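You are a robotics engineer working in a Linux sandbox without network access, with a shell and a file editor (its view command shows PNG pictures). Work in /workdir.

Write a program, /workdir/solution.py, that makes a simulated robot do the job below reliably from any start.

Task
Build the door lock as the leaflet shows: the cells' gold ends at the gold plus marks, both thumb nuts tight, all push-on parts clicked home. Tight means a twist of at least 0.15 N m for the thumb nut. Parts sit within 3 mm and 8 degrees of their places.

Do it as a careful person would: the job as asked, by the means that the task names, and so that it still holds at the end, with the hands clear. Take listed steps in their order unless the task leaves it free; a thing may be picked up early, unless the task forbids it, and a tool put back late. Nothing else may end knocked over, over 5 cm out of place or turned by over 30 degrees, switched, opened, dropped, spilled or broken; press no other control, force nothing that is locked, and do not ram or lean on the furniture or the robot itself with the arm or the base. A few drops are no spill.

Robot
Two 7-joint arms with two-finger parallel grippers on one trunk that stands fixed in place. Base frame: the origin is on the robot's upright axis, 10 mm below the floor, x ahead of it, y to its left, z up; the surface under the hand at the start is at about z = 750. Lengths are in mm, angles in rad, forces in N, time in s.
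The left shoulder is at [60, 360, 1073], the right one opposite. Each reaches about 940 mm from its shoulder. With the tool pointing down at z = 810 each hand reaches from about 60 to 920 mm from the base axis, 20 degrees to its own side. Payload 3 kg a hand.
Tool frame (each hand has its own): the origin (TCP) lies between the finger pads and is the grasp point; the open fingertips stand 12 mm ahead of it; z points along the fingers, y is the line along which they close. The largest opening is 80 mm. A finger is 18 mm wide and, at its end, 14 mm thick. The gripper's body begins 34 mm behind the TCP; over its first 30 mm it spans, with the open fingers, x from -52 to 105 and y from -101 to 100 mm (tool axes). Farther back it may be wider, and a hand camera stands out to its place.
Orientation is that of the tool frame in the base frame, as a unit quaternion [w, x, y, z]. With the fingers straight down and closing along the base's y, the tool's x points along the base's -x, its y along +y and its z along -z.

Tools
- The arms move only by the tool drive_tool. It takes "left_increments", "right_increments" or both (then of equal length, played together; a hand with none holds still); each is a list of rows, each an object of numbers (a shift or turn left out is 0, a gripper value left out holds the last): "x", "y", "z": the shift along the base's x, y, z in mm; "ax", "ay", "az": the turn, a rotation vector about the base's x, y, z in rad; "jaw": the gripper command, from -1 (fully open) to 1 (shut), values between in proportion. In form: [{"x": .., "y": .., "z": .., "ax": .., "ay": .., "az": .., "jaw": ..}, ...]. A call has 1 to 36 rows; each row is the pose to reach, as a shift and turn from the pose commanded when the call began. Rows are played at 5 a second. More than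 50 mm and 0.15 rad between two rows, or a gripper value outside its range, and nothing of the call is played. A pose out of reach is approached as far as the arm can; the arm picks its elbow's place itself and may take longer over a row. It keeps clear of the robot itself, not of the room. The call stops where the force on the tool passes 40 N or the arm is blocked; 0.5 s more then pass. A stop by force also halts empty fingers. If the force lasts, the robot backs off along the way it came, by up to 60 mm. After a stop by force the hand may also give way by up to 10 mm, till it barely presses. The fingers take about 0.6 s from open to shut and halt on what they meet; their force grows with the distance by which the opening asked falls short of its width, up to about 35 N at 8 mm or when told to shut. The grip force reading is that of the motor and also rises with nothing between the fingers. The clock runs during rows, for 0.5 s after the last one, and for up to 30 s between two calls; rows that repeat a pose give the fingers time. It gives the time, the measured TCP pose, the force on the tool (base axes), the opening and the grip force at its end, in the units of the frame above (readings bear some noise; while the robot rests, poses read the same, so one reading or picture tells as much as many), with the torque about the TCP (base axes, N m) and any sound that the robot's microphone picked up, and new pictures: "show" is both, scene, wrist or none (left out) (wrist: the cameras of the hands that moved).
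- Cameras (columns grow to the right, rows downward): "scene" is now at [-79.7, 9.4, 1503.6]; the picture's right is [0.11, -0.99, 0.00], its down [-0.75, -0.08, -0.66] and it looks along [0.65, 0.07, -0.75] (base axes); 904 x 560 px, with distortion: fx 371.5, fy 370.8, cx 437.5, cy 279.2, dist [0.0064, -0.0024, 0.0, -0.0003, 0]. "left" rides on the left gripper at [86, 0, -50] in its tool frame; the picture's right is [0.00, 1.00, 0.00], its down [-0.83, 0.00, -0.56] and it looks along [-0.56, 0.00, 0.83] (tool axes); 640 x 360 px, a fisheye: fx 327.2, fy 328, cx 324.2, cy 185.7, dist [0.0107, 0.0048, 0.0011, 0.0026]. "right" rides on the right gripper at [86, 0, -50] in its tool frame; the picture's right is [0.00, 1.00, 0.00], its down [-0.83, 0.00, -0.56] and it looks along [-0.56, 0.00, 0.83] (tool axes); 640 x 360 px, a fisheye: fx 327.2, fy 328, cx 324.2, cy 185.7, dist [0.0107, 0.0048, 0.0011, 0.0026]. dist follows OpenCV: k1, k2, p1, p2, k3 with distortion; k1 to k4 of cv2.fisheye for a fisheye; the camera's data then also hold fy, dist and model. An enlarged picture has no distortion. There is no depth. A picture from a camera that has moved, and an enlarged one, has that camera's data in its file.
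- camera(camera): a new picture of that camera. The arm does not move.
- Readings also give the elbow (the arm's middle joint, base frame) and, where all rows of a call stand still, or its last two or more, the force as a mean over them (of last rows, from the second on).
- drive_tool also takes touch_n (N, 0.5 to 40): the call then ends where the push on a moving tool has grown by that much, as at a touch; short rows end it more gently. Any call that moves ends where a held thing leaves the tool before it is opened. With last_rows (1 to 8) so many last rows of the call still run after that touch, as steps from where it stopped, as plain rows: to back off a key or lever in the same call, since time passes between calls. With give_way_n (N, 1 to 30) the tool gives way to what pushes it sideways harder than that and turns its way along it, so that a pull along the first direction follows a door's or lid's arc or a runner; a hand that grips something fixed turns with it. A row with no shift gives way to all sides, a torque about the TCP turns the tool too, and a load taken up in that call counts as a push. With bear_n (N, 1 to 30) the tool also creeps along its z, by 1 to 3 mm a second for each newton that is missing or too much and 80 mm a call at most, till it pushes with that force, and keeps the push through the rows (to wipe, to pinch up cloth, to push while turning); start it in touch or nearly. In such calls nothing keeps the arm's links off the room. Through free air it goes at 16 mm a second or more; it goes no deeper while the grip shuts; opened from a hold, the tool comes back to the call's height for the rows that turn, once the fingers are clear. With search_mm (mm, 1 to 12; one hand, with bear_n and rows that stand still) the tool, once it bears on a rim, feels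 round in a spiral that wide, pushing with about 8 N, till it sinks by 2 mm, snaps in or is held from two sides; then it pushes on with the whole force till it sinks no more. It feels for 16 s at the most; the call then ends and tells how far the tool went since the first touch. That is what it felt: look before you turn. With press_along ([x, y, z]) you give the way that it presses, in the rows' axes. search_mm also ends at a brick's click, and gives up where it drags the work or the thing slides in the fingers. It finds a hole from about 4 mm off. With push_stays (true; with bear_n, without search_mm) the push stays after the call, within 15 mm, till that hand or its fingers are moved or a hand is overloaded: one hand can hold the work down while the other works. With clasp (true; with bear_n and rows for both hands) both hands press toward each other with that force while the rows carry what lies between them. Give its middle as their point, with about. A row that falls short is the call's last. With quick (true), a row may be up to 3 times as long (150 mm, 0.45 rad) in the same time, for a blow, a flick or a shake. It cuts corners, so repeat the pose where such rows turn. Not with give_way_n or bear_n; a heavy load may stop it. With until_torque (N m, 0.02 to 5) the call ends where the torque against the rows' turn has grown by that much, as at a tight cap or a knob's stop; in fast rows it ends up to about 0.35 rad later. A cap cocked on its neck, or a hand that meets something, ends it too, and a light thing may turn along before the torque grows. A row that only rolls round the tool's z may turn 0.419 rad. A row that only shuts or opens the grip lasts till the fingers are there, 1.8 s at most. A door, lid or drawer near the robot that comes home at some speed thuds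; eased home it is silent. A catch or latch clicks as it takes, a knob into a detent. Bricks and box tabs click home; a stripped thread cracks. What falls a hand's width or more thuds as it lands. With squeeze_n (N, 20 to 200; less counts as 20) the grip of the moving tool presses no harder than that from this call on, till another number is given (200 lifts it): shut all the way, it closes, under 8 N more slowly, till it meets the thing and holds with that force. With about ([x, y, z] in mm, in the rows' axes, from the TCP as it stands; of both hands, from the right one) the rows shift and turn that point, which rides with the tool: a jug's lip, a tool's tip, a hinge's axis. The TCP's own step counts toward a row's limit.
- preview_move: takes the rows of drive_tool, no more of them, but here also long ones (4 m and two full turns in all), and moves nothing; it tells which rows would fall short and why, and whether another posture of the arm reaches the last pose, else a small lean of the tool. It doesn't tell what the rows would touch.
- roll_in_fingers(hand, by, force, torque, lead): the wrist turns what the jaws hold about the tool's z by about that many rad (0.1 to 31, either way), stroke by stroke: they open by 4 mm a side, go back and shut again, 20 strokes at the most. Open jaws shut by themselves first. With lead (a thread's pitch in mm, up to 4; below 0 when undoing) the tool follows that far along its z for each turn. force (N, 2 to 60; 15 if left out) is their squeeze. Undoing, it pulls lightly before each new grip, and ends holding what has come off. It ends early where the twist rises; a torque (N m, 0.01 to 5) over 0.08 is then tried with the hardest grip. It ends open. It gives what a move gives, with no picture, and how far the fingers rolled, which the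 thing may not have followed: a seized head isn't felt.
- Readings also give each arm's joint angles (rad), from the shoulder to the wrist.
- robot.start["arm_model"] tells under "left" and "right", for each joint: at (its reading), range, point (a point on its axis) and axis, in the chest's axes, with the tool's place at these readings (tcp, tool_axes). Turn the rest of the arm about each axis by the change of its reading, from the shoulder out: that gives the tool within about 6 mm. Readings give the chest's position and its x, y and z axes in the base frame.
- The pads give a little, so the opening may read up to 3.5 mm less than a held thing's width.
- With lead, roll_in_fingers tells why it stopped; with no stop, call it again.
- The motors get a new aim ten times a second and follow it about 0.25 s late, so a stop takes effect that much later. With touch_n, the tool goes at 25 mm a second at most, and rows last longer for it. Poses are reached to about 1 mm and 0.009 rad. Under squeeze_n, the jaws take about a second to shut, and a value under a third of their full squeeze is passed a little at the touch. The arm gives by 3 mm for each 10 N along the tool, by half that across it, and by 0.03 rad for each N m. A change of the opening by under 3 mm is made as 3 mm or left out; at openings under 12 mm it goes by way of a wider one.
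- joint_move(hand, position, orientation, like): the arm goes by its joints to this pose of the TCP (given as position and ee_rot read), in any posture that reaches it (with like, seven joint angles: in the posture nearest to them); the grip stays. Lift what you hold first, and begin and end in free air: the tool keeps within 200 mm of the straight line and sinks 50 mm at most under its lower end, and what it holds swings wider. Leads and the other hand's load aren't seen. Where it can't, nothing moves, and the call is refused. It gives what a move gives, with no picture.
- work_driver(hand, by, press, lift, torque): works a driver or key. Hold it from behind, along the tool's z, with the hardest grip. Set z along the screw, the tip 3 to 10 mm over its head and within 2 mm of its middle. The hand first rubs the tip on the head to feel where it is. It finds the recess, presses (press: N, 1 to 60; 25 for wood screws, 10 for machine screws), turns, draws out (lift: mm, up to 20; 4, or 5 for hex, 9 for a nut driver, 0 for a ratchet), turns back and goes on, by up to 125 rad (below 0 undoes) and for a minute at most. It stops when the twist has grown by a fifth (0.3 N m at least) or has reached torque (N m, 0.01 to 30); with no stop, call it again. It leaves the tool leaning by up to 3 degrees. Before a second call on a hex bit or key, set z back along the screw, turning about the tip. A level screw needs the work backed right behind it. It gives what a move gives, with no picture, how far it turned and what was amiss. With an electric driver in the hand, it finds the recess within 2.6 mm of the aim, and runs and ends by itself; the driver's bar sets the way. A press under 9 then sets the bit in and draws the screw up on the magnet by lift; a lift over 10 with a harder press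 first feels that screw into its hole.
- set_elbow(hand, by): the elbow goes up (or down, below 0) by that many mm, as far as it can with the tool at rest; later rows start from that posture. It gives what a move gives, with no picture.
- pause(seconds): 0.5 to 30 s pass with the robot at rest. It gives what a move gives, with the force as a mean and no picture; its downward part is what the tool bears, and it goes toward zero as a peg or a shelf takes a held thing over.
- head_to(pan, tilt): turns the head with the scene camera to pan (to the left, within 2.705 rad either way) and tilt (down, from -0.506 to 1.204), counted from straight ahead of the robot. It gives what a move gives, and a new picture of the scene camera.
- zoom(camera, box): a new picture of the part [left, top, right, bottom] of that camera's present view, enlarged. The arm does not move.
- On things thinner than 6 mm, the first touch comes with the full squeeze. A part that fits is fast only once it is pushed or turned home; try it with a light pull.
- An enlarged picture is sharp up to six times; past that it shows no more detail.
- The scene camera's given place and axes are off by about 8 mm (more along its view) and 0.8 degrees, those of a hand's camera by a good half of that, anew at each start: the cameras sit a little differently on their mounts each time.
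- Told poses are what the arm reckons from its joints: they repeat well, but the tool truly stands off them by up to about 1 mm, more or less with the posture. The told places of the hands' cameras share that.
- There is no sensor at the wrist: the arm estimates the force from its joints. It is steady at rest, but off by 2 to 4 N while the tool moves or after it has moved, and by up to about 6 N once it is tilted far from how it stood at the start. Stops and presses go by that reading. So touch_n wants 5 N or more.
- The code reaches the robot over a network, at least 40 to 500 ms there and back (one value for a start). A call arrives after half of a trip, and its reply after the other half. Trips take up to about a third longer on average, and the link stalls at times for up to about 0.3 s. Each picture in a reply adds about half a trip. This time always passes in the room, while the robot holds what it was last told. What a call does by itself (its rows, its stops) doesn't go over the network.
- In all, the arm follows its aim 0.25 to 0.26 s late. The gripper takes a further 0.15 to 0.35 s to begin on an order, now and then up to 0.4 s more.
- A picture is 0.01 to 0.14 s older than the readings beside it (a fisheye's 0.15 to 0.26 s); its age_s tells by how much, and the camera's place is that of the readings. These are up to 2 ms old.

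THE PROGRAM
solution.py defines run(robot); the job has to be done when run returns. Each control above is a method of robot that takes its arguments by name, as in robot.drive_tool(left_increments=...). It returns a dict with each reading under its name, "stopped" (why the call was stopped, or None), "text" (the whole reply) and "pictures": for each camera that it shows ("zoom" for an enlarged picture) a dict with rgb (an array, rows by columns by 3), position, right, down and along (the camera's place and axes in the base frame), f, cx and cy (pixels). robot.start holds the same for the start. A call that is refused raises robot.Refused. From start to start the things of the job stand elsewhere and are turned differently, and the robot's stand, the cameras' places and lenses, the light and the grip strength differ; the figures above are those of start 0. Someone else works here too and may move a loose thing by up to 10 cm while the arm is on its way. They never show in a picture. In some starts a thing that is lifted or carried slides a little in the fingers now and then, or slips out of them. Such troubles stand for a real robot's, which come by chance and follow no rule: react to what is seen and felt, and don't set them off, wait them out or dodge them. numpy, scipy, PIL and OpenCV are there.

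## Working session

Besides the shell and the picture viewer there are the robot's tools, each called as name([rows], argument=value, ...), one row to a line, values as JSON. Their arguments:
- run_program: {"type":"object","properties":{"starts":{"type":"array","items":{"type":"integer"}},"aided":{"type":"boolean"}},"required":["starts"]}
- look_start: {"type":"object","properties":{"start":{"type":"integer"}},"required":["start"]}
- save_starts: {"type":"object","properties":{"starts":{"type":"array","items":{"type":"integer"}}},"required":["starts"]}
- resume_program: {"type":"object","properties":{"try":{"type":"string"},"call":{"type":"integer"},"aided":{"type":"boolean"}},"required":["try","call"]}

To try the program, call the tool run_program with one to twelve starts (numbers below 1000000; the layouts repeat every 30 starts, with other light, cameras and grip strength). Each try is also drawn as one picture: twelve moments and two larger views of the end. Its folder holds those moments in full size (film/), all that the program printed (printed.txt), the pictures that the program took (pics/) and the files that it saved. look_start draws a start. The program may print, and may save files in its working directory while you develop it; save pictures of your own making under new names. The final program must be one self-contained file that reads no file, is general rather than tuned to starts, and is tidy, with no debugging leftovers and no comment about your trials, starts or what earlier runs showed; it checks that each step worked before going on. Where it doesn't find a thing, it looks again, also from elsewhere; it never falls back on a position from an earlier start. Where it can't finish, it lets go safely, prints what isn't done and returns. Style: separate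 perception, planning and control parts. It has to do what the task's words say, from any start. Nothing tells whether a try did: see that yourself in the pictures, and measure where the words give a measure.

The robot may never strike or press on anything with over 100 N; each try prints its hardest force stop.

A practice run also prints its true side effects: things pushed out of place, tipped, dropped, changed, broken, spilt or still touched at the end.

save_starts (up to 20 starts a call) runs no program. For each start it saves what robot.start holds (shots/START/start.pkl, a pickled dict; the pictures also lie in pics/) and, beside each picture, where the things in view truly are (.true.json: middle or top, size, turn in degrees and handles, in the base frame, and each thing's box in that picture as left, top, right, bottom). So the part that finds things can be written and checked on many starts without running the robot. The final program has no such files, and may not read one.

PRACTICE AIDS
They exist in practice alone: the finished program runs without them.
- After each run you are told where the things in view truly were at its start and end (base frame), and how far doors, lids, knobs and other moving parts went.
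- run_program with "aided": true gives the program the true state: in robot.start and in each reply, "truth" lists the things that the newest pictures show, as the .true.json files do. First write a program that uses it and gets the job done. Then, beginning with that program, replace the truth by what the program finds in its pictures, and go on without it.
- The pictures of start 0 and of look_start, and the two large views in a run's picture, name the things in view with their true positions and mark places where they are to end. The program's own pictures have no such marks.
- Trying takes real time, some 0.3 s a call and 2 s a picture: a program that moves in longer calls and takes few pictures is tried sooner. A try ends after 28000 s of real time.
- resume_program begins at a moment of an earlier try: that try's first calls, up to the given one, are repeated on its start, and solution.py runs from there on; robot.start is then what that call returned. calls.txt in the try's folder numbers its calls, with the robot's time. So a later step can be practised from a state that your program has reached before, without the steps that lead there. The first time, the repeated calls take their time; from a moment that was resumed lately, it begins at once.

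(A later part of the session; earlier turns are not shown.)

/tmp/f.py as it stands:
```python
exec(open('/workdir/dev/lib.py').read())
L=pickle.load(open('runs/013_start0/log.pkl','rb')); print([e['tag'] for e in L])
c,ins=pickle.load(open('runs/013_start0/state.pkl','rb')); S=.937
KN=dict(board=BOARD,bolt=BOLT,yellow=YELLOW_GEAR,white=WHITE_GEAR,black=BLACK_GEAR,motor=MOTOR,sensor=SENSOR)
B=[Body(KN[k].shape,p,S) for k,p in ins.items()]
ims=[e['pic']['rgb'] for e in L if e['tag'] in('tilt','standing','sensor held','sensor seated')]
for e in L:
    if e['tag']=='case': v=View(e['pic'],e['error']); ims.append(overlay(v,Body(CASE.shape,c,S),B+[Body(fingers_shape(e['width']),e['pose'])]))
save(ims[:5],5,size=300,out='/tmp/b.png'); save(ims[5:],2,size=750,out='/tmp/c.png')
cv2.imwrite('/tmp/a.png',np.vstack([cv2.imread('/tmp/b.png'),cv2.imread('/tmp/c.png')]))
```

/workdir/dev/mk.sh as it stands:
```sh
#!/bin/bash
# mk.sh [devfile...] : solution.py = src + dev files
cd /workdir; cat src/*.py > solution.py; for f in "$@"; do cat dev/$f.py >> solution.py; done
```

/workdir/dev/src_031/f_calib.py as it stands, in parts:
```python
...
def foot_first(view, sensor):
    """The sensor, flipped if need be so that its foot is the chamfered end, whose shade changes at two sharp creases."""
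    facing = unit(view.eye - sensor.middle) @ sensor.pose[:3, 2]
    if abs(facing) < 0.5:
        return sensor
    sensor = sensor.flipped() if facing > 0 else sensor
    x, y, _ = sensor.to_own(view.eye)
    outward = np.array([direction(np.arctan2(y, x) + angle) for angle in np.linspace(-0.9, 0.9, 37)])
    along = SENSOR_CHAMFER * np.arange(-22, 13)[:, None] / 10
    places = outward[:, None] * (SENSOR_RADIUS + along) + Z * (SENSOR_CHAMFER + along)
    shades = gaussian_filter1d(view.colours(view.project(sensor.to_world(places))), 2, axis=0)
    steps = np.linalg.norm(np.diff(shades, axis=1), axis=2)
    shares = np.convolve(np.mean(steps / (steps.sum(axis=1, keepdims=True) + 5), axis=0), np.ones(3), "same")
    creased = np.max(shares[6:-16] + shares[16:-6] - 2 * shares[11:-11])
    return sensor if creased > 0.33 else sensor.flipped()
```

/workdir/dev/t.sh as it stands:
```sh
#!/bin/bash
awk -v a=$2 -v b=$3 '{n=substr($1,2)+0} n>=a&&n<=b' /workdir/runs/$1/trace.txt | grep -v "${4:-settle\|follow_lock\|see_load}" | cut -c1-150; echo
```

```bash
cd /workdir && sed -i 's/creased > 0.33/creased > 0.28/' src/f_calib.py && echo /workdir/runs/031_start44/state/225.pkl > dev/resume.txt && dev/mk.sh trace && echo "STOP=8; Job.ATTEMPTS=2" >> solution.py
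```

```text
(no output)
```

resume_program(try="031_start44", call=225)

```text
start 44: the program ran to its end; ended at 525 s after 39 calls; force stops 0; side effects: none; picture: runs/032_start44/film.png
truly, at the start (base frame, mm): door lock case middle [716.0, -4.0, 762.0], turned -80.0 degrees; steel deadbolt middle [537.0, 143.0, 752.0], turned 176.0 degrees; black spindle gear middle [688.0, 281.0, 761.0], turned 113.0 degrees; white drive gear middle [871.0, 54.0, 752.0], turned 121.0 degrees; yellow worm gear middle [683.0, 177.0, 752.0], turned 72.0 degrees; green circuit board middle [894.0, 170.0, 749.0], turned -101.0 degrees; gear cover middle [940.0, 346.0, 755.0], turned 161.0 degrees; penlight cell middle [596.0, -164.0, 753.0], turned -94.0 degrees; penlight cell middle [594.0, -195.0, 753.0], turned -94.0 degrees; penlight cell middle [592.0, -227.0, 753.0], turned -94.0 degrees; penlight cell middle [590.0, -258.0, 753.0], turned -94.0 degrees; small motor middle [824.0, 435.0, 750.0], turned -101.0 degrees; red heat sensor middle [721.0, 174.0, 749.0], turned 163.0 degrees; thumb nut middle [541.0, -99.0, 749.0], turned 148.0 degrees; thumb nut middle [506.0, -260.0, 749.0], turned -14.0 degrees; bronze knob middle [771.0, -232.0, 751.0], turned 54.0 degrees
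truly, at the end (base frame, mm): door lock case middle [641.0, 0.0, 762.0], turned -81.0 degrees; steel deadbolt middle [663.0, 83.0, 757.0], turned -80.0 degrees; black spindle gear middle [629.0, 55.0, 766.0], turned 105.0 degrees; white drive gear middle [635.0, 20.0, 757.0], turned 100.0 degrees; yellow worm gear middle [621.0, -1.0, 757.0], turned 43.0 degrees; green circuit board middle [673.0, 17.0, 758.0], turned -80.0 degrees; gear cover middle [634.0, 41.0, 770.0], turned -80.0 degrees; penlight cell middle [596.0, -164.0, 753.0], turned -94.0 degrees; penlight cell middle [594.0, -195.0, 753.0], turned -94.0 degrees; penlight cell middle [592.0, -227.0, 753.0], turned -94.0 degrees; penlight cell middle [590.0, -258.0, 753.0], turned -94.0 degrees; small motor middle [599.0, 13.0, 755.0], turned -81.0 degrees; red heat sensor middle [590.0, 55.0, 756.0], turned -32.0 degrees; thumb nut middle [541.0, -99.0, 749.0], turned 148.0 degrees; thumb nut middle [506.0, -260.0, 749.0], turned -14.0 degrees; bronze knob middle [771.0, -232.0, 751.0], turned 54.0 degrees
#264 The door lock is built.
```

```bash
cd /workdir && d=$(ls -d runs/032*); cut -c1-170 $d/trace.txt | grep -v settle | head -50
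```

```text
#225 442s == 7 gear cover real 305
#225 442s   move gear cover left [939. 348. 743.] -> [869. 349. 743.] lean 0.45 cost 3.5 weak -0.9 w 0 tilt 0.0 0.0
#227 448s      spot gear cover [-0.1  2.  -0.7] 0 sup 0.92 col 1.0
#230 456s        lower 14.0 True [ 0.5 -0.4 -5.1] [ 0.  -0.3  1.5]
#232 461s   move gear cover left [869. 347. 742.] -> [740. 340. 743.] lean 0.25 cost 3.5 weak 0.0 w 13 tilt 0.0 0.0
#234 464s      spot gear cover [-2.  -0.2  0.5] 1 sup 0.87 col 1.0
#237 469s      take gear cover [-0.2 -0.1 -0.3] [-1  3  0] sup 0.82
#239 470s      see_load gear cover [-0.2 -1.2  0.1] [ 1  3 -2] sup 0.93
#239 470s      see_load gear cover [-0.2 -1.2  0.2] [ 2  3 -2] sup 0.92
#239 470s      see_load gear cover [-0.2 -1.2  0.2] [ 2  3 -2] sup 0.92
#239 470s      took True width -0.7 30.5
#242 482s        lower 30.1 True [ -0.2   0.1 -27.5] [-0.2  0.   3. ]
#243 482s      see_load gear cover [-0.  -0.1 -0.1] [2 3 1] sup 0.93
#243 482s      see_load gear cover [ 0.  -0.1 -0.3] [0 2 0] sup 0.91
#243 482s      see_load gear cover [ 0.  -0.1 -0.3] [0 2 0] sup 0.91
#245 486s   move gear cover left [741. 338. 743.] -> seat lean 0.0 cost 2.5 weak 0.0 w 35 tilt 0.0 0.0
#247 490s      spot gear cover [ 0.4 -0.4 -0. ] 1 sup 0.85 col 0.94
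#250 494s      take gear cover [ 0.1  0.1 -0.2] [0 1 0] sup 0.88
#252 497s      see_load gear cover [ 0.1 -0.2  0.1] [ 2  2 -7] sup 0.89
#252 497s      see_load gear cover [ 0.1 -0.2  0.1] [ 2  2 -7] sup 0.89
#252 497s      see_load gear cover [ 0.1 -0.2  0.1] [ 2  2 -7] sup 0.89
#252 497s      took True width -0.4 29.5
#255 505s      see_load gear cover [-0.4  0.3 -0.1] [-3 -2 -1] sup 0.87
#255 505s      see_load gear cover [-0.4  0.3 -0.1] [-3 -2 -1] sup 0.87
#255 505s      see_load gear cover [-0.4  0.2 -0.1] [-4 -2 -1] sup 0.87
#256 505s      follow_lock lock [ 0.5 -0.2  0.3] [ 2  3 -1] sup 0.66
#256 505s      follow_lock lock [-0.4  0.3  0.3] [ 2  3 -2] sup 0.66
#258 514s        lower 20.8 True [0.  0.4 0.3] [1.2 0.7 1.3]
#258 514s      sunk gear cover True [0.  0.4 0.3]
#261 517s      follow_lock lock [-0.2  0.1  0.7] [5 1 1] sup 0.75
#261 517s      follow_lock lock [-1.  -0.   0.7] [5 1 1] sup 0.76
#262 517s      inspect gear cover [-0.1  0.1 -0. ] [-1  5  4] sup 0.84
#264 525s The door lock is built.
#264 525s end real 379
```

```bash
cd /workdir; tail -n +16 /tmp/o31; dev/mk.sh trace; rm -rf dev/src_033; cp -r src dev/src_033
```

```text
031/27/0234 sensor [593. 449.   5.] tilt 1.54 q 0.82 col 0.99 4s
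031/27/0664 buzzer [ 688. -335.    9.] tilt 1.55 q 0.76 col 0.84 5s
031/28/0314 gear cover [751. 146.  13.] tilt 0.00 q 0.79 col 0.67 38s
031/28/0641 relay [ 473. -140.    9.] tilt 0.01 q 0.74 col 0.95 12s
031/28/0731 relay [493. -65.  14.] tilt 3.10 q 0.74 col 0.90 11s
031/28/0738 relay [494. -64.  14.] tilt 3.13 q 0.78 col 0.93 19s
031/28/0765 relay [339. -60.   8.] tilt 1.58 q 0.75 col 0.94 12s
031/28/0982 cell [ 585. -281.   28.] tilt 1.76 q 0.32 col 0.44 13s
031/28/0989 cell [ 610. -289.   11.] tilt 0.01 q 0.73 col 0.98 13s
```

run_program(starts=[120,121,122,123,124,125,126,127,128,129,130,131])

```text
start 120: the program ran to its end; ended at 1247 s after 773 calls; force stops 0; side effects: none; picture: runs/033_start120/film.png
truly, at the start (base frame, mm): door lock case middle [573.0, 105.0, 768.0], turned -66.0 degrees; steel deadbolt middle [707.0, 404.0, 759.0], turned 76.0 degrees; black spindle gear middle [807.0, 176.0, 767.0], turned 141.0 degrees; white drive gear middle [685.0, 266.0, 758.0], turned -77.0 degrees; yellow worm gear middle [790.0, 269.0, 758.0], turned -149.0 degrees; green circuit board middle [526.0, 430.0, 755.0], turned 6.0 degrees; gear cover middle [788.0, 0.0, 761.0], turned -114.0 degrees; penlight cell middle [678.0, -182.0, 760.0], turned -92.0 degrees; penlight cell middle [677.0, -214.0, 760.0], turned -92.0 degrees; penlight cell middle [676.0, -246.0, 760.0], turned -92.0 degrees; penlight cell middle [675.0, -278.0, 760.0], turned -92.0 degrees; small motor middle [514.0, 277.0, 757.0], turned -116.0 degrees; red heat sensor middle [747.0, 346.0, 755.0], turned -23.0 degrees; thumb nut middle [524.0, -30.0, 755.0], turned 90.0 degrees; thumb nut middle [404.0, -231.0, 755.0], turned -156.0 degrees;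 bronze knob middle [541.0, -398.0, 757.0], turned -139.0 degrees
truly, at the end (base frame, mm): door lock case middle [567.0, 102.0, 768.0], turned -66.0 degrees; steel deadbolt middle [567.0, 184.0, 763.0], turned -65.0 degrees; black spindle gear middle [543.0, 151.0, 772.0], turned 131.0 degrees; white drive gear middle [557.0, 120.0, 763.0], turned -99.0 degrees; yellow worm gear middle [548.0, 97.0, 763.0], turned -167.0 degrees; green circuit board middle [594.0, 126.0, 764.0], turned -66.0 degrees; gear cover middle [551.0, 139.0, 775.0], turned -66.0 degrees; penlight cell middle [570.0, 48.0, 761.0], turned 114.0 degrees; penlight cell middle [563.0, 64.0, 761.0], turned -66.0 degrees; penlight cell middle [577.0, 33.0, 761.0], turned -66.0 degrees; penlight cell middle [583.0, 17.0, 761.0], turned 114.0 degrees; small motor middle [525.0, 104.0, 762.0], turned -66.0 degrees; red heat sensor middle [507.0, 141.0, 763.0], turned -25.0 degrees; thumb nut middle [576.0, 100.0, 783.0], turned -90.0 degrees; thumb nut middle [496.0, 163.0, 783.0], turned 58.0 degrees; bronze knob middle [543.0, 151.0, 787.0], turned -84.0 degrees
#773 The door lock is built.

start 121: the program ran to its end; ended at 1494 s after 823 calls; force stops 1, the hardest at 91 N; side effects: none; picture: runs/033_start121/film.png
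truly, at the start (base frame, mm): door lock case middle [714.0, -107.0, 755.0], turned -4.0 degrees; steel deadbolt middle [578.0, 33.0, 745.0], turned -177.0 degrees; black spindle gear middle [453.0, -82.0, 754.0], turned -76.0 degrees; white drive gear middle [792.0, 28.0, 745.0], turned 83.0 degrees; yellow worm gear middle [689.0, 357.0, 745.0], turned -34.0 degrees; green circuit board middle [736.0, 282.0, 742.0], turned -145.0 degrees; gear cover middle [850.0, 166.0, 748.0], turned 13.0 degrees; penlight cell middle [641.0, -210.0, 747.0], turned -91.0 degrees; penlight cell middle [641.0, -244.0, 747.0], turned -91.0 degrees; penlight cell middle [640.0, -278.0, 747.0], turned -91.0 degrees; penlight cell middle [640.0, -312.0, 747.0], turned -91.0 degrees; small motor middle [648.0, 130.0, 743.0], turned 139.0 degrees; red heat sensor middle [835.0, 280.0, 742.0], turned 62.0 degrees; thumb nut middle [499.0, -308.0, 742.0], turned 139.0 degrees; thumb nut middle [582.0, -433.0, 742.0], turned 121.0 degrees; bronze knob middle [583.0, -584.0, 744.0], turned -97.0 degrees
truly, at the end (base frame, mm): door lock case middle [482.0, 156.0, 755.0], turned -4.0 degrees; steel deadbolt middle [407.0, 195.0, 750.0], turned -4.0 degrees; black spindle gear middle [426.0, 158.0, 759.0], turned -56.0 degrees; white drive gear middle [461.0, 156.0, 750.0], turned 176.0 degrees; yellow worm gear middle [477.0, 137.0, 750.0], turned -14.0 degrees; green circuit board middle [472.0, 192.0, 751.0], turned -4.0 degrees; gear cover middle [440.0, 160.0, 762.0], turned -4.0 degrees; penlight cell middle [515.0, 133.0, 748.0], turned -4.0 degrees; penlight cell middle [567.0, 130.0, 748.0], turned 176.0 degrees; penlight cell middle [532.0, 132.0, 748.0], turned 176.0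 degrees; penlight cell middle [550.0, 131.0, 748.0], turned -3.0 degrees; small motor middle [460.0, 119.0, 748.0], turned -3.0 degrees; red heat sensor middle [418.0, 120.0, 749.0], turned -19.0 degrees; thumb nut middle [488.0, 164.0, 771.0], turned 165.0 degrees; thumb nut middle [393.0, 121.0, 771.0], turned 174.0 degrees; bronze knob middle [426.0, 158.0, 774.0], turned -24.0 degrees
#823 The door lock is built.

start 122: the program ran to its end; ended at 787 s after 343 calls; force stops 0; side effects: none; picture: runs/033_start122/film.png
truly, at the start (base frame, mm): door lock case middle [731.0, 100.0, 762.0], turned -84.0 degrees; steel deadbolt middle [570.0, 324.0, 752.0], turned 121.0 degrees; black spindle gear middle [861.0, 55.0, 761.0], turned 128.0 degrees; white drive gear middle [560.0, 165.0, 752.0], turned -130.0 degrees; yellow worm gear middle [828.0, 456.0, 752.0], turned 89.0 degrees; green circuit board middle [749.0, 541.0, 748.0], turned 16.0 degrees; gear cover middle [732.0, 363.0, 755.0], turned -106.0 degrees; penlight cell middle [644.0, -72.0, 753.0], turned -66.0 degrees; penlight cell middle [656.0, -101.0, 753.0], turned -66.0 degrees; penlight cell middle [669.0, -129.0, 753.0], turned -66.0 degrees; penlight cell middle [681.0, -158.0, 753.0], turned -66.0 degrees; small motor middle [530.0, 559.0, 750.0], turned 108.0 degrees; red heat sensor middle [561.0, 258.0, 748.0], turned 32.0 degrees; thumb nut middle [499.0, -63.0, 748.0], turned 137.0 degrees; thumb nut middle [560.0, -259.0, 748.0], turned 159.0 degrees; bronze knob middle [610.0, 55.0, 750.0], turned -79.0 degrees
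truly, at the end (base frame, mm): door lock case middle [440.0, 100.0, 762.0], turned -84.0 degrees; steel deadbolt middle [469.0, 185.0, 757.0], turned -84.0 degrees; black spindle gear middle [432.0, 159.0, 766.0], turned 124.0 degrees; white drive gear middle [437.0, 122.0, 757.0], turned -116.0 degrees; yellow worm gear middle [420.0, 101.0, 757.0], turned 62.0 degrees; green circuit board middle [475.0, 116.0, 758.0], turned -85.0 degrees; gear cover middle [732.0, 363.0, 755.0], turned -106.0 degrees; penlight cell middle [644.0, -72.0, 753.0], turned -66.0 degrees; penlight cell middle [656.0, -101.0, 753.0], turned -66.0 degrees; penlight cell middle [669.0, -129.0, 753.0], turned -66.0 degrees; penlight cell middle [681.0, -158.0, 753.0], turned -66.0 degrees; small motor middle [530.0, 559.0, 750.0], turned 108.0 degrees; red heat sensor middle [561.0, 258.0, 748.0], turned 32.0 degrees; thumb nut middle [499.0, -63.0, 748.0], turned 137.0 degrees; thumb nut middle [560.0, -259.0, 748.0], turned 159.0 degrees; bronze knob middle [610.0, 55.0, 750.0], turned -79.0 degrees
#343 Not done: sensor, motor, gear cover, thumb nut, thumb nut, b

start 123: the program ran to its end; ended at 1401 s after 836 calls; force stops 1, the hardest at 41 N; side effects: none; picture: runs/033_start123/film.png
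truly, at the start (base frame, mm): door lock case middle [639.0, 54.0, 761.0], turned -170.0 degrees; steel deadbolt middle [807.0, 178.0, 751.0], turned 115.0 degrees; black spindle gear middle [720.0, 517.0, 760.0], turned -140.0 degrees; white drive gear middle [882.0, 178.0, 750.0], turned -112.0 degrees; yellow worm gear middle [710.0, 215.0, 750.0], turned -9.0 degrees; green circuit board middle [622.0, 312.0, 747.0], turned -61.0 degrees; gear cover middle [489.0, 404.0, 753.0], turned 4.0 degrees; penlight cell middle [703.0, -108.0, 752.0], turned -68.0 degrees; penlight cell middle [715.0, -140.0, 752.0], turned -68.0 degrees; penlight cell middle [728.0, -171.0, 752.0], turned -68.0 degrees; penlight cell middle [740.0, -203.0, 752.0], turned -68.0 degrees; small motor middle [816.0, 286.0, 749.0], turned -145.0 degrees; red heat sensor middle [667.0, 384.0, 747.0], turned -92.0 degrees; thumb nut middle [589.0, -128.0, 747.0], turned -178.0 degrees; thumb nut middle [517.0, -169.0, 747.0], turned 39.0 degrees; bronze knob middle [910.0, -144.0, 749.0], turned 166.0 degrees
truly, at the end (base frame, mm): door lock case middle [561.0, 60.0, 761.0], turned -170.0 degrees; steel deadbolt middle [648.0, 39.0, 756.0], turned -169.0 degrees; black spindle gear middle [619.0, 73.0, 765.0], turned 163.0 degrees; white drive gear middle [583.0, 66.0, 755.0], turned -22.0 degrees; yellow worm gear middle [561.0, 81.0, 755.0], turned -68.0 degrees; green circuit board middle [579.0, 26.0, 756.0], turned -170.0 degrees; gear cover middle [604.0, 68.0, 769.0], turned -169.0 degrees; penlight cell middle [521.0, 76.0, 753.0], turned -170.0 degrees; penlight cell middle [485.0, 70.0, 753.0], turned -170.0 degrees; penlight cell middle [503.0, 73.0, 753.0], turned 10.0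 degrees; penlight cell middle [466.0, 66.0, 753.0], turned 10.0 degrees; small motor middle [573.0, 104.0, 754.0], turned -169.0 degrees; red heat sensor middle [617.0, 114.0, 755.0], turned -27.0 degrees; thumb nut middle [556.0, 51.0, 777.0], turned 174.0 degrees; thumb nut middle [643.0, 120.0, 777.0], turned 48.0 degrees; bronze knob middle [619.0, 73.0, 781.0], turned 165.0 degrees
#836 The door lock is built.

start 124: the program ran to its end; ended at 1455 s after 750 calls; force stops 0; side effects: none; picture: runs/033_start124/film.png
truly, at the start (base frame, mm): door lock case middle [603.0, -144.0, 751.0], turned -11.0 degrees; steel deadbolt middle [539.0, -268.0, 740.0], turned -45.0 degrees; black spindle gear middle [874.0, 303.0, 749.0], turned 172.0 degrees; white drive gear middle [518.0, 8.0, 740.0], turned -88.0 degrees; yellow worm gear middle [513.0, 177.0, 740.0], turned -71.0 degrees; green circuit board middle [735.0, -21.0, 737.0], turned 179.0 degrees; gear cover middle [809.0, 75.0, 743.0], turned 87.0 degrees; penlight cell middle [636.0, -273.0, 742.0], turned -90.0 degrees; penlight cell middle [636.0, -304.0, 742.0], turned -90.0 degrees; penlight cell middle [635.0, -335.0, 742.0], turned -90.0 degrees; penlight cell middle [635.0, -366.0, 742.0], turned -90.0 degrees; small motor middle [578.0, 67.0, 738.0], turned -47.0 degrees; red heat sensor middle [540.0, 123.0, 736.0], turned -36.0 degrees; thumb nut middle [460.0, -237.0, 736.0], turned -106.0 degrees; thumb nut middle [393.0, -307.0, 736.0], turned -39.0 degrees; bronze knob middle [573.0, -546.0, 739.0], turned 59.0 degrees
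truly, at the end (base frame, mm): door lock case middle [517.0, -121.0, 751.0], turned -11.0 degrees; steel deadbolt middle [444.0, -69.0, 746.0], turned -11.0 degrees; black spindle gear middle [458.0, -111.0, 755.0], turned 129.0 degrees; white drive gear middle [495.0, -119.0, 745.0], turned 5.0 degrees; yellow worm gear middle [509.0, -142.0, 745.0], turned -135.0 degrees; green circuit board middle [513.0, -82.0, 746.0], turned -11.0 degrees; gear cover middle [473.0, -113.0, 759.0], turned -11.0 degrees; penlight cell middle [550.0, -150.0, 743.0], turned -11.0 degrees; penlight cell middle [568.0, -154.0, 743.0], turned 169.0 degrees; penlight cell middle [586.0, -158.0, 743.0], turned -11.0 degrees; penlight cell middle [604.0, -161.0, 743.0], turned 169.0 degrees; small motor middle [489.0, -158.0, 744.0], turned -12.0 degrees; red heat sensor middle [444.0, -151.0, 745.0], turned -36.0 degrees; thumb nut middle [417.0, -147.0, 768.0], turned -117.0 degrees; thumb nut middle [525.0, -115.0, 768.0], turned -35.0 degrees; bronze knob middle [458.0, -111.0, 771.0], turned 109.0 degrees
#750 The door lock is built.

start 125: the program ran to its end; ended at 1307 s after 751 calls; force stops 1, the hardest at 40 N; side effects: none; picture: runs/033_start125/film.png
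truly, at the start (base frame, mm): door lock case middle [755.0, -8.0, 770.0], turned -1.0 degrees; steel deadbolt middle [661.0, 185.0, 760.0], turned 134.0 degrees; black spindle gear middle [464.0, 480.0, 769.0], turned 148.0 degrees; white drive gear middle [633.0, 269.0, 759.0], turned 44.0 degrees; yellow worm gear middle [807.0, 169.0, 759.0], turned -114.0 degrees; green circuit board middle [460.0, 106.0, 756.0], turned -85.0 degrees; gear cover middle [816.0, 408.0, 763.0], turned 55.0 degrees; penlight cell middle [720.0, -154.0, 761.0], turned -91.0 degrees; penlight cell middle [719.0, -188.0, 761.0], turned -91.0 degrees; penlight cell middle [719.0, -223.0, 761.0], turned -91.0 degrees; penlight cell middle [718.0, -258.0, 761.0], turned -91.0 degrees; small motor middle [819.0, 109.0, 758.0], turned 149.0 degrees; red heat sensor middle [497.0, 407.0, 756.0], turned -109.0 degrees; thumb nut middle [493.0, -45.0, 756.0], turned -2.0 degrees; thumb nut middle [482.0, -103.0, 756.0], turned 16.0 degrees; bronze knob middle [548.0, -458.0, 758.0], turned 167.0 degrees
truly, at the end (base frame, mm): door lock case middle [619.0, 19.0, 770.0], turned -30.0 degrees; steel deadbolt middle [566.0, 93.0, 765.0], turned -29.0 degrees; black spindle gear middle [565.0, 48.0, 774.0], turned 88.0 degrees; white drive gear middle [598.0, 29.0, 765.0], turned 20.0 degrees; yellow worm gear middle [605.0, 3.0, 765.0], turned -85.0 degrees; green circuit board middle [627.0, 58.0, 765.0], turned -30.0 degrees; gear cover middle [580.0, 42.0, 778.0], turned -29.0 degrees; penlight cell middle [641.0, -19.0, 762.0], turned -31.0 degrees; penlight cell middle [656.0, -28.0, 762.0], turned 150.0 degrees; penlight cell middle [673.0, -37.0, 762.0], turned -29.0 degrees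; penlight cell middle [689.0, -46.0, 762.0], turned 150.0 degrees; small motor middle [580.0, -7.0, 763.0], turned -30.0 degrees; red heat sensor middle [540.0, 14.0, 764.0], turned -44.0 degrees; thumb nut middle [516.0, 27.0, 787.0], turned -171.0 degrees; thumb nut middle [628.0, 23.0, 787.0], turned -140.0 degrees; bronze knob middle [565.0, 48.0, 791.0], turned -147.0 degrees
#751 The door lock is built.

start 126: the program ran to its end; ended at 2303 s after 1106 calls; force stops 0; side effects: none; picture: runs/033_start126/film.png
truly, at the start (base frame, mm): door lock case middle [781.0, 172.0, 756.0], turned 163.0 degrees; steel deadbolt middle [800.0, 519.0, 746.0], turned 40.0 degrees; black spindle gear middle [590.0, -46.0, 755.0], turned -96.0 degrees; white drive gear middle [506.0, 133.0, 745.0], turned -170.0 degrees; yellow worm gear middle [608.0, 432.0, 745.0], turned 147.0 degrees; green circuit board middle [664.0, 617.0, 742.0], turned -116.0 degrees; gear cover middle [792.0, 379.0, 749.0], turned -58.0 degrees; penlight cell middle [753.0, -54.0, 746.0], turned -81.0 degrees; penlight cell middle [758.0, -86.0, 746.0], turned -81.0 degrees; penlight cell middle [763.0, -119.0, 746.0], turned -81.0 degrees; penlight cell middle [768.0, -152.0, 746.0], turned -81.0 degrees; small motor middle [629.0, 363.0, 743.0], turned 1.0 degrees; red heat sensor middle [500.0, 242.0, 742.0], turned -97.0 degrees; thumb nut middle [799.0, 13.0, 742.0], turned 120.0 degrees; thumb nut middle [685.0, -53.0, 742.0], turned 158.0 degrees; bronze knob middle [568.0, 122.0, 744.0], turned -112.0 degrees
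truly, at the end (base frame, mm): door lock case middle [453.0, -53.0, 756.0], turned 101.0 degrees; steel deadbolt middle [432.0, -143.0, 751.0], turned 101.0 degrees; black spindle gear middle [466.0, -113.0, 760.0], turned -118.0 degrees; white drive gear middle [459.0, -75.0, 751.0], turned -144.0 degrees; yellow worm gear middle [475.0, -53.0, 751.0], turned 112.0 degrees; green circuit board middle [419.0, -73.0, 751.0], turned 101.0 degrees; gear cover middle [461.0, -97.0, 764.0], turned 100.0 degrees; penlight cell middle [469.0, -11.0, 748.0], turned 101.0 degrees; penlight cell middle [466.0, 7.0, 748.0], turned -79.0 degrees; penlight cell middle [459.0, 45.0, 748.0], turned -79.0 degrees; penlight cell middle [462.0, 26.0, 748.0], turned 101.0 degrees; small motor middle [499.0, -66.0, 749.0], turned 101.0 degrees; red heat sensor middle [509.0, -111.0, 750.0], turned -27.0 degrees; thumb nut middle [515.0, -138.0, 773.0], turned -61.0 degrees; thumb nut middle [443.0, -49.0, 773.0], turned -45.0 degrees; bronze knob middle [466.0, -113.0, 777.0], turned -132.0 degrees
#1106 Not done: battery cover

start 127: the program ran to its end; ended at 1571 s after 909 calls; force stops 0; side effects: none; picture: runs/033_start127/film.png
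truly, at the start (base frame, mm): door lock case middle [735.0, 182.0, 756.0], turned 6.0 degrees; steel deadbolt middle [511.0, 246.0, 745.0], turned -22.0 degrees; black spindle gear middle [828.0, 455.0, 755.0], turned 138.0 degrees; white drive gear middle [790.0, 293.0, 745.0], turned -119.0 degrees; yellow worm gear middle [569.0, 133.0, 745.0], turned -54.0 degrees; green circuit board middle [629.0, 559.0, 742.0], turned -98.0 degrees; gear cover middle [685.0, 422.0, 748.0], turned 70.0 degrees; penlight cell middle [750.0, 23.0, 747.0], turned -104.0 degrees; penlight cell middle [743.0, -7.0, 747.0], turned -104.0 degrees; penlight cell middle [735.0, -37.0, 747.0], turned -104.0 degrees; penlight cell middle [727.0, -67.0, 747.0], turned -104.0 degrees; small motor middle [467.0, 582.0, 743.0], turned 155.0 degrees; red heat sensor middle [416.0, 260.0, 742.0], turned 55.0 degrees; thumb nut middle [465.0, 25.0, 742.0], turned 102.0 degrees; thumb nut middle [463.0, -71.0, 742.0], turned -25.0 degrees; bronze knob middle [519.0, 46.0, 744.0], turned 176.0 degrees
truly, at the end (base frame, mm): door lock case middle [481.0, -200.0, 756.0], turned 36.0 degrees; steel deadbolt middle [391.0, -219.0, 751.0], turned 36.0 degrees; black spindle gear middle [433.0, -238.0, 760.0], turned 74.0 degrees; white drive gear middle [464.0, -215.0, 750.0], turned 102.0 degrees; yellow worm gear middle [490.0, -220.0, 750.0], turned -65.0 degrees; green circuit board middle [449.0, -177.0, 751.0], turned 36.0 degrees; gear cover middle [445.0, -226.0, 764.0], turned 36.0 degrees; penlight cell middle [541.0, -186.0, 748.0], turned -143.0 degrees; penlight cell middle [572.0, -163.0, 748.0], turned -144.0 degrees; penlight cell middle [556.0, -173.0, 748.0], turned 36.0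 degrees; penlight cell middle [525.0, -196.0, 748.0], turned 36.0 degrees; small motor middle [489.0, -247.0, 749.0], turned 36.0 degrees; red heat sensor middle [453.0, -275.0, 750.0], turned -83.0 degrees; thumb nut middle [431.0, -292.0, 773.0], turned 38.0 degrees; thumb nut middle [481.0, -189.0, 773.0], turned -53.0 degrees; bronze knob middle [433.0, -238.0, 777.0], turned 153.0 degrees
#909 The door lock is built.

start 128: the program ran to its end; ended at 2462 s after 1178 calls; force stops 0; side effects: dl peg was pushed out of place; picture: runs/033_start128/film.png
truly, at the start (base frame, mm): door lock case middle [688.0, 147.0, 754.0], turned -4.0 degrees; steel deadbolt middle [527.0, 243.0, 743.0], turned 101.0 degrees; black spindle gear middle [688.0, 454.0, 753.0], turned -63.0 degrees; white drive gear middle [851.0, 193.0, 743.0], turned 93.0 degrees; yellow worm gear middle [905.0, 361.0, 743.0], turned -97.0 degrees; green circuit board middle [589.0, 484.0, 740.0], turned 97.0 degrees; gear cover middle [717.0, 319.0, 746.0], turned -96.0 degrees; penlight cell middle [606.0, -98.0, 744.0], turned -82.0 degrees; penlight cell middle [610.0, -129.0, 744.0], turned -82.0 degrees; penlight cell middle [614.0, -159.0, 744.0], turned -82.0 degrees; penlight cell middle [619.0, -190.0, 744.0], turned -82.0 degrees; small motor middle [525.0, 141.0, 741.0], turned -2.0 degrees; red heat sensor middle [864.0, 340.0, 739.0], turned -80.0 degrees; thumb nut middle [497.0, 22.0, 739.0], turned 152.0 degrees; thumb nut middle [495.0, -158.0, 739.0], turned 22.0 degrees; bronze knob middle [720.0, -8.0, 742.0], turned 35.0 degrees
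truly, at the end (base frame, mm): door lock case middle [380.0, 41.0, 754.0], turned 86.0 degrees; steel deadbolt middle [334.0, -42.0, 749.0], turned 85.0 degrees; black spindle gear middle [377.0, -22.0, 758.0], turned -123.0 degrees; white drive gear middle [380.0, 17.0, 748.0], turned 4.0 degrees; yellow worm gear middle [401.0, 35.0, 748.0], turned -150.0 degrees; green circuit board middle [340.0, 31.0, 749.0], turned 85.0 degrees; gear cover middle [376.0, -6.0, 762.0], turned 86.0 degrees; penlight cell middle [408.0, 96.0, 746.0], turned -95.0 degrees; penlight cell middle [411.0, 135.0, 746.0], turned -94.0 degrees; penlight cell middle [409.0, 116.0, 746.0], turned 86.0 degrees; penlight cell middle [406.0, 77.0, 746.0], turned 85.0 degrees; small motor middle [421.0, 16.0, 747.0], turned 86.0 degrees; red heat sensor middle [419.0, -32.0, 748.0], turned -67.0 degrees; thumb nut middle [371.0, 48.0, 772.0], turned 146.0 degrees; thumb nut middle [418.0, -60.0, 772.0], turned 23.0 degrees; bronze knob middle [377.0, -22.0, 775.0], turned 13.0 degrees
#1178 The door lock is built.

start 129: the program ran to its end; ended at 1228 s after 707 calls; force stops 1, the hardest at 42 N; side effects: none; picture: runs/033_start129/film.png
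truly, at the start (base frame, mm): door lock case middle [443.0, -40.0, 764.0], turned -141.0 degrees; steel deadbolt middle [899.0, 309.0, 754.0], turned 136.0 degrees; black spindle gear middle [602.0, 135.0, 762.0], turned 2.0 degrees; white drive gear middle [793.0, 47.0, 753.0], turned 118.0 degrees; yellow worm gear middle [780.0, -43.0, 753.0], turned -3.0 degrees; green circuit board middle [595.0, 411.0, 750.0], turned 62.0 degrees; gear cover middle [711.0, 289.0, 756.0], turned 174.0 degrees; penlight cell middle [713.0, -164.0, 755.0], turned -101.0 degrees; penlight cell middle [707.0, -197.0, 755.0], turned -101.0 degrees; penlight cell middle [700.0, -230.0, 755.0], turned -101.0 degrees; penlight cell middle [694.0, -263.0, 755.0], turned -101.0 degrees; small motor middle [511.0, 120.0, 752.0], turned -105.0 degrees; red heat sensor middle [528.0, 223.0, 750.0], turned -37.0 degrees; thumb nut middle [560.0, -171.0, 750.0], turned 174.0 degrees; thumb nut middle [592.0, -268.0, 750.0], turned -48.0 degrees; bronze knob middle [823.0, -170.0, 752.0], turned 145.0 degrees
truly, at the end (base frame, mm): door lock case middle [447.0, -45.0, 764.0], turned -143.0 degrees; steel deadbolt middle [532.0, -24.0, 759.0], turned -142.0 degrees; black spindle gear middle [492.0, -8.0, 767.0], turned -25.0 degrees; white drive gear middle [463.0, -30.0, 758.0], turned 54.0 degrees; yellow worm gear middle [437.0, -27.0, 758.0], turned 4.0 degrees; green circuit board middle [479.0, -66.0, 759.0], turned -142.0 degrees; gear cover middle [481.0, -19.0, 771.0], turned -142.0 degrees; penlight cell middle [405.0, -50.0, 756.0], turned -143.0 degrees; penlight cell middle [377.0, -71.0, 756.0], turned -142.0 degrees; penlight cell middle [362.0, -81.0, 756.0], turned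 38.0 degrees; penlight cell middle [391.0, -59.0, 756.0], turned 37.0 degrees; small motor middle [438.0, -1.0, 757.0], turned -143.0 degrees; red heat sensor middle [472.0, 27.0, 758.0], turned -19.0 degrees; thumb nut middle [492.0, 44.0, 780.0], turned -52.0 degrees; thumb nut middle [447.0, -55.0, 780.0], turned 85.0 degrees; bronze knob middle [492.0, -8.0, 783.0], turned 167.0 degrees
#707 The door lock is built.

start 130: the program ran to its end; ended at 709 s after 330 calls; force stops 0; side effects: none; picture: runs/033_start130/film.png
truly, at the start (base frame, mm): door lock case middle [845.0, 68.0, 768.0], turned 117.0 degrees; steel deadbolt middle [536.0, 325.0, 757.0], turned 121.0 degrees; black spindle gear middle [686.0, 205.0, 766.0], turned -66.0 degrees; white drive gear middle [538.0, 150.0, 757.0], turned -168.0 degrees; yellow worm gear middle [734.0, 560.0, 757.0], turned 159.0 degrees; green circuit board middle [662.0, 342.0, 754.0], turned -129.0 degrees; gear cover middle [932.0, 422.0, 760.0], turned 140.0 degrees; penlight cell middle [758.0, -104.0, 759.0], turned -96.0 degrees; penlight cell middle [755.0, -135.0, 759.0], turned -96.0 degrees; penlight cell middle [752.0, -166.0, 759.0], turned -96.0 degrees; penlight cell middle [748.0, -197.0, 759.0], turned -96.0 degrees; small motor middle [783.0, 242.0, 756.0], turned 134.0 degrees; red heat sensor middle [626.0, 186.0, 754.0], turned -85.0 degrees; thumb nut middle [566.0, -20.0, 754.0], turned 72.0 degrees; thumb nut middle [584.0, -261.0, 754.0], turned -15.0 degrees; bronze knob middle [686.0, 26.0, 756.0], turned 136.0 degrees
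truly, at the end (base frame, mm): door lock case middle [440.0, 1.0, 768.0], turned 88.0 degrees; steel deadbolt middle [401.0, -76.0, 762.0], turned 89.0 degrees; black spindle gear middle [686.0, 205.0, 766.0], turned -66.0 degrees; white drive gear middle [538.0, 150.0, 757.0], turned -168.0 degrees; yellow worm gear middle [552.0, 206.0, 757.0], turned 166.0 degrees; green circuit board middle [404.0, -10.0, 763.0], turned 88.0 degrees; gear cover middle [932.0, 422.0, 760.0], turned 140.0 degrees; penlight cell middle [758.0, -104.0, 759.0], turned -96.0 degrees; penlight cell middle [755.0, -135.0, 759.0], turned -96.0 degrees; penlight cell middle [752.0, -166.0, 759.0], turned -96.0 degrees; penlight cell middle [748.0, -197.0, 759.0], turned -96.0 degrees; small motor middle [783.0, 242.0, 756.0], turned 134.0 degrees; red heat sensor middle [626.0, 186.0, 754.0], turned -85.0 degrees; thumb nut middle [566.0, -20.0, 754.0], turned 72.0 degrees; thumb nut middle [584.0, -261.0, 754.0], turned -15.0 degrees; bronze knob middle [686.0, 26.0, 756.0], turned 136.0 degrees
#330 Not done: yellow gear, white gear, black gear, sensor, motor

start 131: the program ran to its end; ended at 1328 s after 711 calls; force stops 0; side effects: none; picture: runs/033_start131/film.png
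truly, at the start (base frame, mm): door lock case middle [510.0, 67.0, 758.0], turned 26.0 degrees; steel deadbolt middle [524.0, 521.0, 747.0], turned 129.0 degrees; black spindle gear middle [413.0, 244.0, 756.0], turned 112.0 degrees; white drive gear middle [536.0, 380.0, 746.0], turned 116.0 degrees; yellow worm gear middle [718.0, 232.0, 746.0], turned -86.0 degrees; green circuit board middle [725.0, 109.0, 743.0], turned 119.0 degrees; gear cover middle [781.0, 409.0, 750.0], turned -29.0 degrees; penlight cell middle [591.0, -88.0, 748.0], turned -75.0 degrees; penlight cell middle [600.0, -121.0, 748.0], turned -75.0 degrees; penlight cell middle [609.0, -153.0, 748.0], turned -75.0 degrees; penlight cell middle [617.0, -185.0, 748.0], turned -75.0 degrees; small motor middle [534.0, 199.0, 744.0], turned 177.0 degrees; red heat sensor middle [629.0, 319.0, 743.0], turned -64.0 degrees; thumb nut middle [482.0, -68.0, 743.0], turned 8.0 degrees; thumb nut middle [398.0, -114.0, 743.0], turned -29.0 degrees; bronze knob middle [729.0, -142.0, 745.0], turned -164.0 degrees
truly, at the end (base frame, mm): door lock case middle [507.0, 70.0, 758.0], turned 25.0 degrees; steel deadbolt middle [413.0, 69.0, 752.0], turned 25.0 degrees; black spindle gear middle [451.0, 43.0, 761.0], turned 75.0 degrees; white drive gear middle [487.0, 59.0, 752.0], turned -41.0 degrees; yellow worm gear middle [512.0, 49.0, 752.0], turned -144.0 degrees; green circuit board middle [479.0, 100.0, 753.0], turned 24.0 degrees; gear cover middle [466.0, 51.0, 766.0], turned 25.0 degrees; penlight cell middle [552.0, 66.0, 749.0], turned 25.0 degrees; penlight cell middle [587.0, 80.0, 749.0], turned 25.0 degrees; penlight cell middle [570.0, 73.0, 749.0], turned -155.0 degrees; penlight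 cell middle [605.0, 89.0, 749.0], turned -155.0 degrees; small motor middle [506.0, 22.0, 750.0], turned 25.0 degrees; red heat sensor middle [464.0, 1.0, 751.0], turned -62.0 degrees; thumb nut middle [439.0, -12.0, 775.0], turned 46.0 degrees; thumb nut middle [510.0, 81.0, 775.0], turned 22.0 degrees; bronze knob middle [451.0, 43.0, 778.0], turned -141.0 degrees
#711 The door lock is built.
```

```bash
cd /workdir; for s in 120 121 123 124 125 127 129 131; do echo "== $s"; grep -hE "Setback|DROP|hunt|stopped in|twist False|sunk.*False|!.*force" runs/033_start$s/trace.txt | cut -c1-190; done
```

```text
== 120
#52 105s Setback in fitting the deadbolt: the fingers did not close on the deadbolt as they should
#104 186s    ! drive_tool stopped in row 7 (left hand): the held thing left the tool; the commanded pose is now the measured one
#104 186s    DROP white gear [653.8, 219.9, 797.9]
#104 188s Setback in fitting the white gear: the left arm was stopped: stopped in row 7 (left hand): the held thing left the tool; the commanded pose is now the measured one
#122 221s   hunt white gear [672. 246.] 14s at [672. 247.  10.] tilt 0.00 sup 0.71 col 0.98
#482 795s    ! drive_tool stopped in row 9 (right hand): the held thing left the tool; the commanded pose is now the measured one
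#482 795s    DROP button [676.1, -19.4, 806.6]
#482 798s Setback in fitting the button: the right arm was stopped: stopped in row 9 (right hand): the held thing left the tool; the commanded pose is now the measured one
#501 834s   hunt button [682. -42.] 7s at [683. -41.   5.] tilt 0.01 sup 0.81 col 1.00
== 121
#89 187s    ! drive_tool stopped in row 10 (left hand): the held thing left the tool; the commanded pose is now the measured one
#89 187s    DROP yellow gear [624.9, 262.2, 770.2]
#89 190s Setback in fitting the yellow gear: the left arm was stopped: stopped in row 10 (left hand): the held thing left the tool; the commanded pose is now the measured one
#107 224s   hunt yellow gear [653. 294.] 13s at [654. 294.   8.] tilt 0.00 sup 0.72 col 0.99
#226 458s    ! drive_tool stopped in row 1 (left hand): the force on the tool passed its limit at 91 N (the readings are from after the stop); the commanded pose is now the measured one
#395 753s      twist False None 3.997 4 [ 0.72  0.61  0.24  2.05 -0.28  0.51  0.29]
#507 947s    ! drive_tool stopped in row 17 (right hand): the held thing left the tool; the commanded pose is now the measured one
#507 947s    DROP button [568.8, -66.1, 770.9]
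#507 951s Setback in fitting the button: the right arm was stopped: stopped in row 17 (right hand): the held thing left the tool; the commanded pose is now the measured one
#526 991s   hunt button [ 565. -100.] 7s at [566. -99.   6.] tilt 0.02 sup 0.79 col 0.98
#572 1073s Setback in fitting the knob: the knob does not show in its seat
#587 1105s Setback in fitting the knob: the knob does not show in its seat
== 123
#131 250s    ! drive_tool stopped in row 7 (left hand): the held thing left the tool; the commanded pose is now the measured one
#131 250s    DROP black gear [659.9, 142.8, 817.5]
#131 252s Setback in fitting the black gear: the left arm was stopped: stopped in row 7 (left hand): the held thing left the tool; the commanded pose is now the measured one
#150 287s   hunt black gear [671. 171.] 27s at [671. 170.  17.] tilt 0.00 sup 0.65 col 1.00
#194 390s    ! drive_tool stopped in row 7 (left hand): the force on the tool passed its limit at 41 N (the readings are from after the stop); the commanded pose is now the measured one
#230 439s      sunk motor False [-0.8 -0.3  4.9]
#243 456s      sunk motor False [ 0.3 -0.1  4.8]
#258 473s      sunk motor False [ 0.8 -0.7  7.7]
#259 474s Setback in fitting the motor: the motor does not go into its seat
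#283 520s   hunt motor [582. 201.] 30s at [581. 200.   7.] tilt 0.02 sup 0.65 col 0.97
== 124
#49 122s Setback in fitting the circuit board: the circuit board slid in the fingers
#74 176s   hunt circuit board [421.  41.] 40s at [421.  42.   6.] tilt 0.02 sup 0.72 col 0.96
#229 519s Setback in fitting the motor: the motor is not where it was
#480 975s      twist False None 3.997 2 [ 0.28  0.9   0.57  1.68 -0.65  0.77 -2.31]
== 125
#609 1092s    ! drive_tool stopped in row 1 (right hand): the force on the tool passed its limit at 40 N (the readings are from after the stop); the commanded pose is now the measured one
== 127
#158 324s Setback in fitting the sensor: the sensor is not where it was
#178 360s    ! drive_tool stopped in row 8 (right hand): the held thing left the tool; the commanded pose is now the measured one
#178 360s    DROP sensor [391.5, 176.1, 770.1]
#178 362s Setback in fitting the sensor: the right arm was stopped: stopped in row 8 (right hand): the held thing left the tool; the commanded pose is now the measured one
#197 402s   hunt sensor [366. 214.] 6s at [365. 214.   7.] tilt 0.01 sup 0.86 col 1.00
#561 957s    ! drive_tool stopped in row 10 (left hand): the held thing left the tool; the commanded pose is now the measured one
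#561 957s    DROP relay [577.2, -52.7, 810.2]
#561 959s Setback in fitting the relay: the left arm was stopped: stopped in row 10 (left hand): the held thing left the tool; the commanded pose is now the measured one
#580 994s   hunt relay [603. -18.] 19s at [602. -19.   8.] tilt 1.58 sup 0.82 col 0.96
#813 1348s      sunk battery cover False [ 0.6  0.3 10.1]
#820 1357s      sunk battery cover False [-0.8 -0.1 10.3]
#823 1360s Setback in fitting the battery cover: the battery cover slid in the fingers
#848 1410s   hunt battery cover [443.   2.] 27s at [441.   2.  12.] tilt 0.01 sup 0.77 col 0.88
#864 1465s Setback in fitting the battery cover: the right arm fell short of its aim
#888 1512s   hunt battery cover [ 601. -339.] 26s at [ 601. -339.   12.] tilt 0.00 sup 0.75 col 0.64
== 129
#674 1165s    ! drive_tool stopped in row 1 (right hand): the force on the tool passed its limit at 42 N (the readings are from after the stop); the commanded pose is now the measured one
== 131
#465 880s Setback in fitting the knob: the knob does not show in its seat
#482 915s Setback in fitting the relay: the relay is not where it was
```

```bash
cd /workdir && dev/t.sh 033_start121 205 232; dev/t.sh 033_start123 188 262; dev/t.sh 033_start125 600 611;  dev/t.sh 033_start129 665 677; sed -n 220,228p runs/033_start121/calls.txt | cut -c1-250
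```

```text
#205 429s        lower 23.0 False [ -0.2  -0.6 -21.1] [-2.6 -0.1  4.6]
#208 432s   move sensor left [580. 340. 737.] -> seat lean 0.0 cost 2.3 weak 0.0 w 12 tilt 0.0 0.0
#210 436s      spot sensor [-1.8  0.1 -0.5] 0 sup 1.0 col 1.0
#213 440s      take sensor [ 0.  -0.   0.1] [ 0  0 -1] sup 1.0
#215 442s      took True width -1.4 34.7
#221 454s        lower 10.0 True [-0.2 -0.4  4.1] [-1.   0.6 -0.8]
#223 455s        press 9.0 None [-0.2 -0.3  4. ] [-1.1  0.3 -0.8]
#224 457s        lower 7.0 True [-0.2 -0.4  4.1] [-0.6 -0.5 -1.3]
#226 458s    ! drive_tool stopped in row 1 (left hand): the force on the tool passed its limit at 91 N (the readings are from after the stop); the com
#227 460s        press 16.0 None [0.1 0.1 1.3] [-1.7  0.3 -0.3]
#228 462s        lower 4.3 True [0.1 0.1 1.3] [-1.3  0.7  0.8]
#228 462s      sunk sensor True [0.1 0.1 1.3]

#188 378s      took True width -1.2 28.3
#194 390s    ! drive_tool stopped in row 7 (left hand): the force on the tool passed its limit at 41 N (the readings are from after the stop); the com
#194 392s        lower 10.9 True [ 0.1 -0.   2.5] [-0.9  2.3  5. ]
#194 392s      sunk sensor True [ 0.1 -0.   2.5]
#200 401s        lower 11.0 True [ 0.7 -0.2  2. ] [ 0.8 -0.6  1.1]
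#203 403s    ! drive_tool heard: snap
#204 404s        press 33.0 None [ 0.7 -0.2  0.7] [ 1.9 -0.9  0.3]
#208 407s      inspect sensor [-0.1 -0.   0.1] [-2 -1  0] sup 0.95
#208 407s == 6 motor real 561
#208 407s   move motor left [823. 293. 741.] -> seat lean 0.0 cost 3.0 weak 0.0 w 21 tilt 0.0 0.0
#210 411s      spot motor [ 2.4  2.  -1.4] -45 sup 0.82 col 1.0
#213 415s      take motor [-0.1  0.  -0.2] [0 0 1] sup 0.84
#215 417s      took True width -0.9 27.4
#221 431s        lower 12.9 True [-1.  -0.4  5. ] [2.3 0.6 0.5]
#223 432s        press 9.0 None [-0.9 -0.6  4.9] [-1.   0.6  5.8]
#224 434s        lower 7.9 True [-1.1 -0.5  4.9] [1.7 1.  2.1]
#229 438s        press 16.0 None [-0.7 -0.5  4.9] [-0.1  0.8 -0.3]
#230 439s        lower 7.9 True [-0.8 -0.3  4.9] [-0.1  1.7  1.3]
#230 439s      sunk motor False [-0.8 -0.3  4.9]
#236 448s        lower 12.6 True [0.4 0.3 4.9] [ 2.5 -0.1  1.6]
#238 450s        press 9.0 None [0.4 0.2 4.9] [2.7 0.  1.9]
#239 451s        lower 7.9 True [0.4 0.3 4.9] [ 1.6 -0.8  1.1]
#242 454s        press 16.0 None [0.3 0.  4.8] [ 1.8 -0.6  1.3]
#243 456s        lower 7.8 True [ 0.3 -0.1  4.8] [1.5 0.  1.7]
#243 456s      sunk motor False [ 0.3 -0.1  4.8]
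#249 464s        lower 12.4 True [ 0.3 -0.3  8. ] [-0.7  0.5  2. ]
#252 467s        press 9.0 None [ 0.6 -0.5  8. ] [-1.4  0.8  3.4]
#253 468s        lower 11.0 True [ 0.7 -0.5  8. ] [-0.7  0.7  2.5]
#257 472s        press 16.0 None [ 0.8 -0.8  7.7] [-0.4 -0.3  1.3]
#258 473s        lower 10.7 True [ 0.8 -0.7  7.7] [-0.2 -0.2  0.8]
#258 473s      sunk motor False [ 0.8 -0.7  7.7]
#259 474s Setback in fitting the motor: the motor does not go into its seat

#604 1089s        lower 17.0 True [-0.4  0.   7.3] [ 0.1 -1.4  1.1]
#609 1092s    ! drive_tool stopped in row 1 (right hand): the force on the tool passed its limit at 40 N (the readings are from after the stop); the c
#610 1094s        press 33.0 None [-2.1  0.3  0.4] [-0.1 -2.1  0. ]

#670 1162s        lower 17.0 True [ 0.4 -0.5  6.7] [ 0.4 -0.8  1.3]
#674 1165s    ! drive_tool stopped in row 1 (right hand): the force on the tool passed its limit at 42 N (the readings are from after the stop); the c
#675 1167s        press 33.0 None [-0.  -0.6  0.4] [ 0.1 -0.4  1.2]

220 451.4 s drive_tool
221 453.5 s drive_tool
222 454.4 s drive_tool
223 455.2 s drive_tool
224 456.9 s drive_tool
225 457.8 s drive_tool
226 459.1 s drive_tool
227 460.0 s drive_tool
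228 461.5 s drive_tool
```

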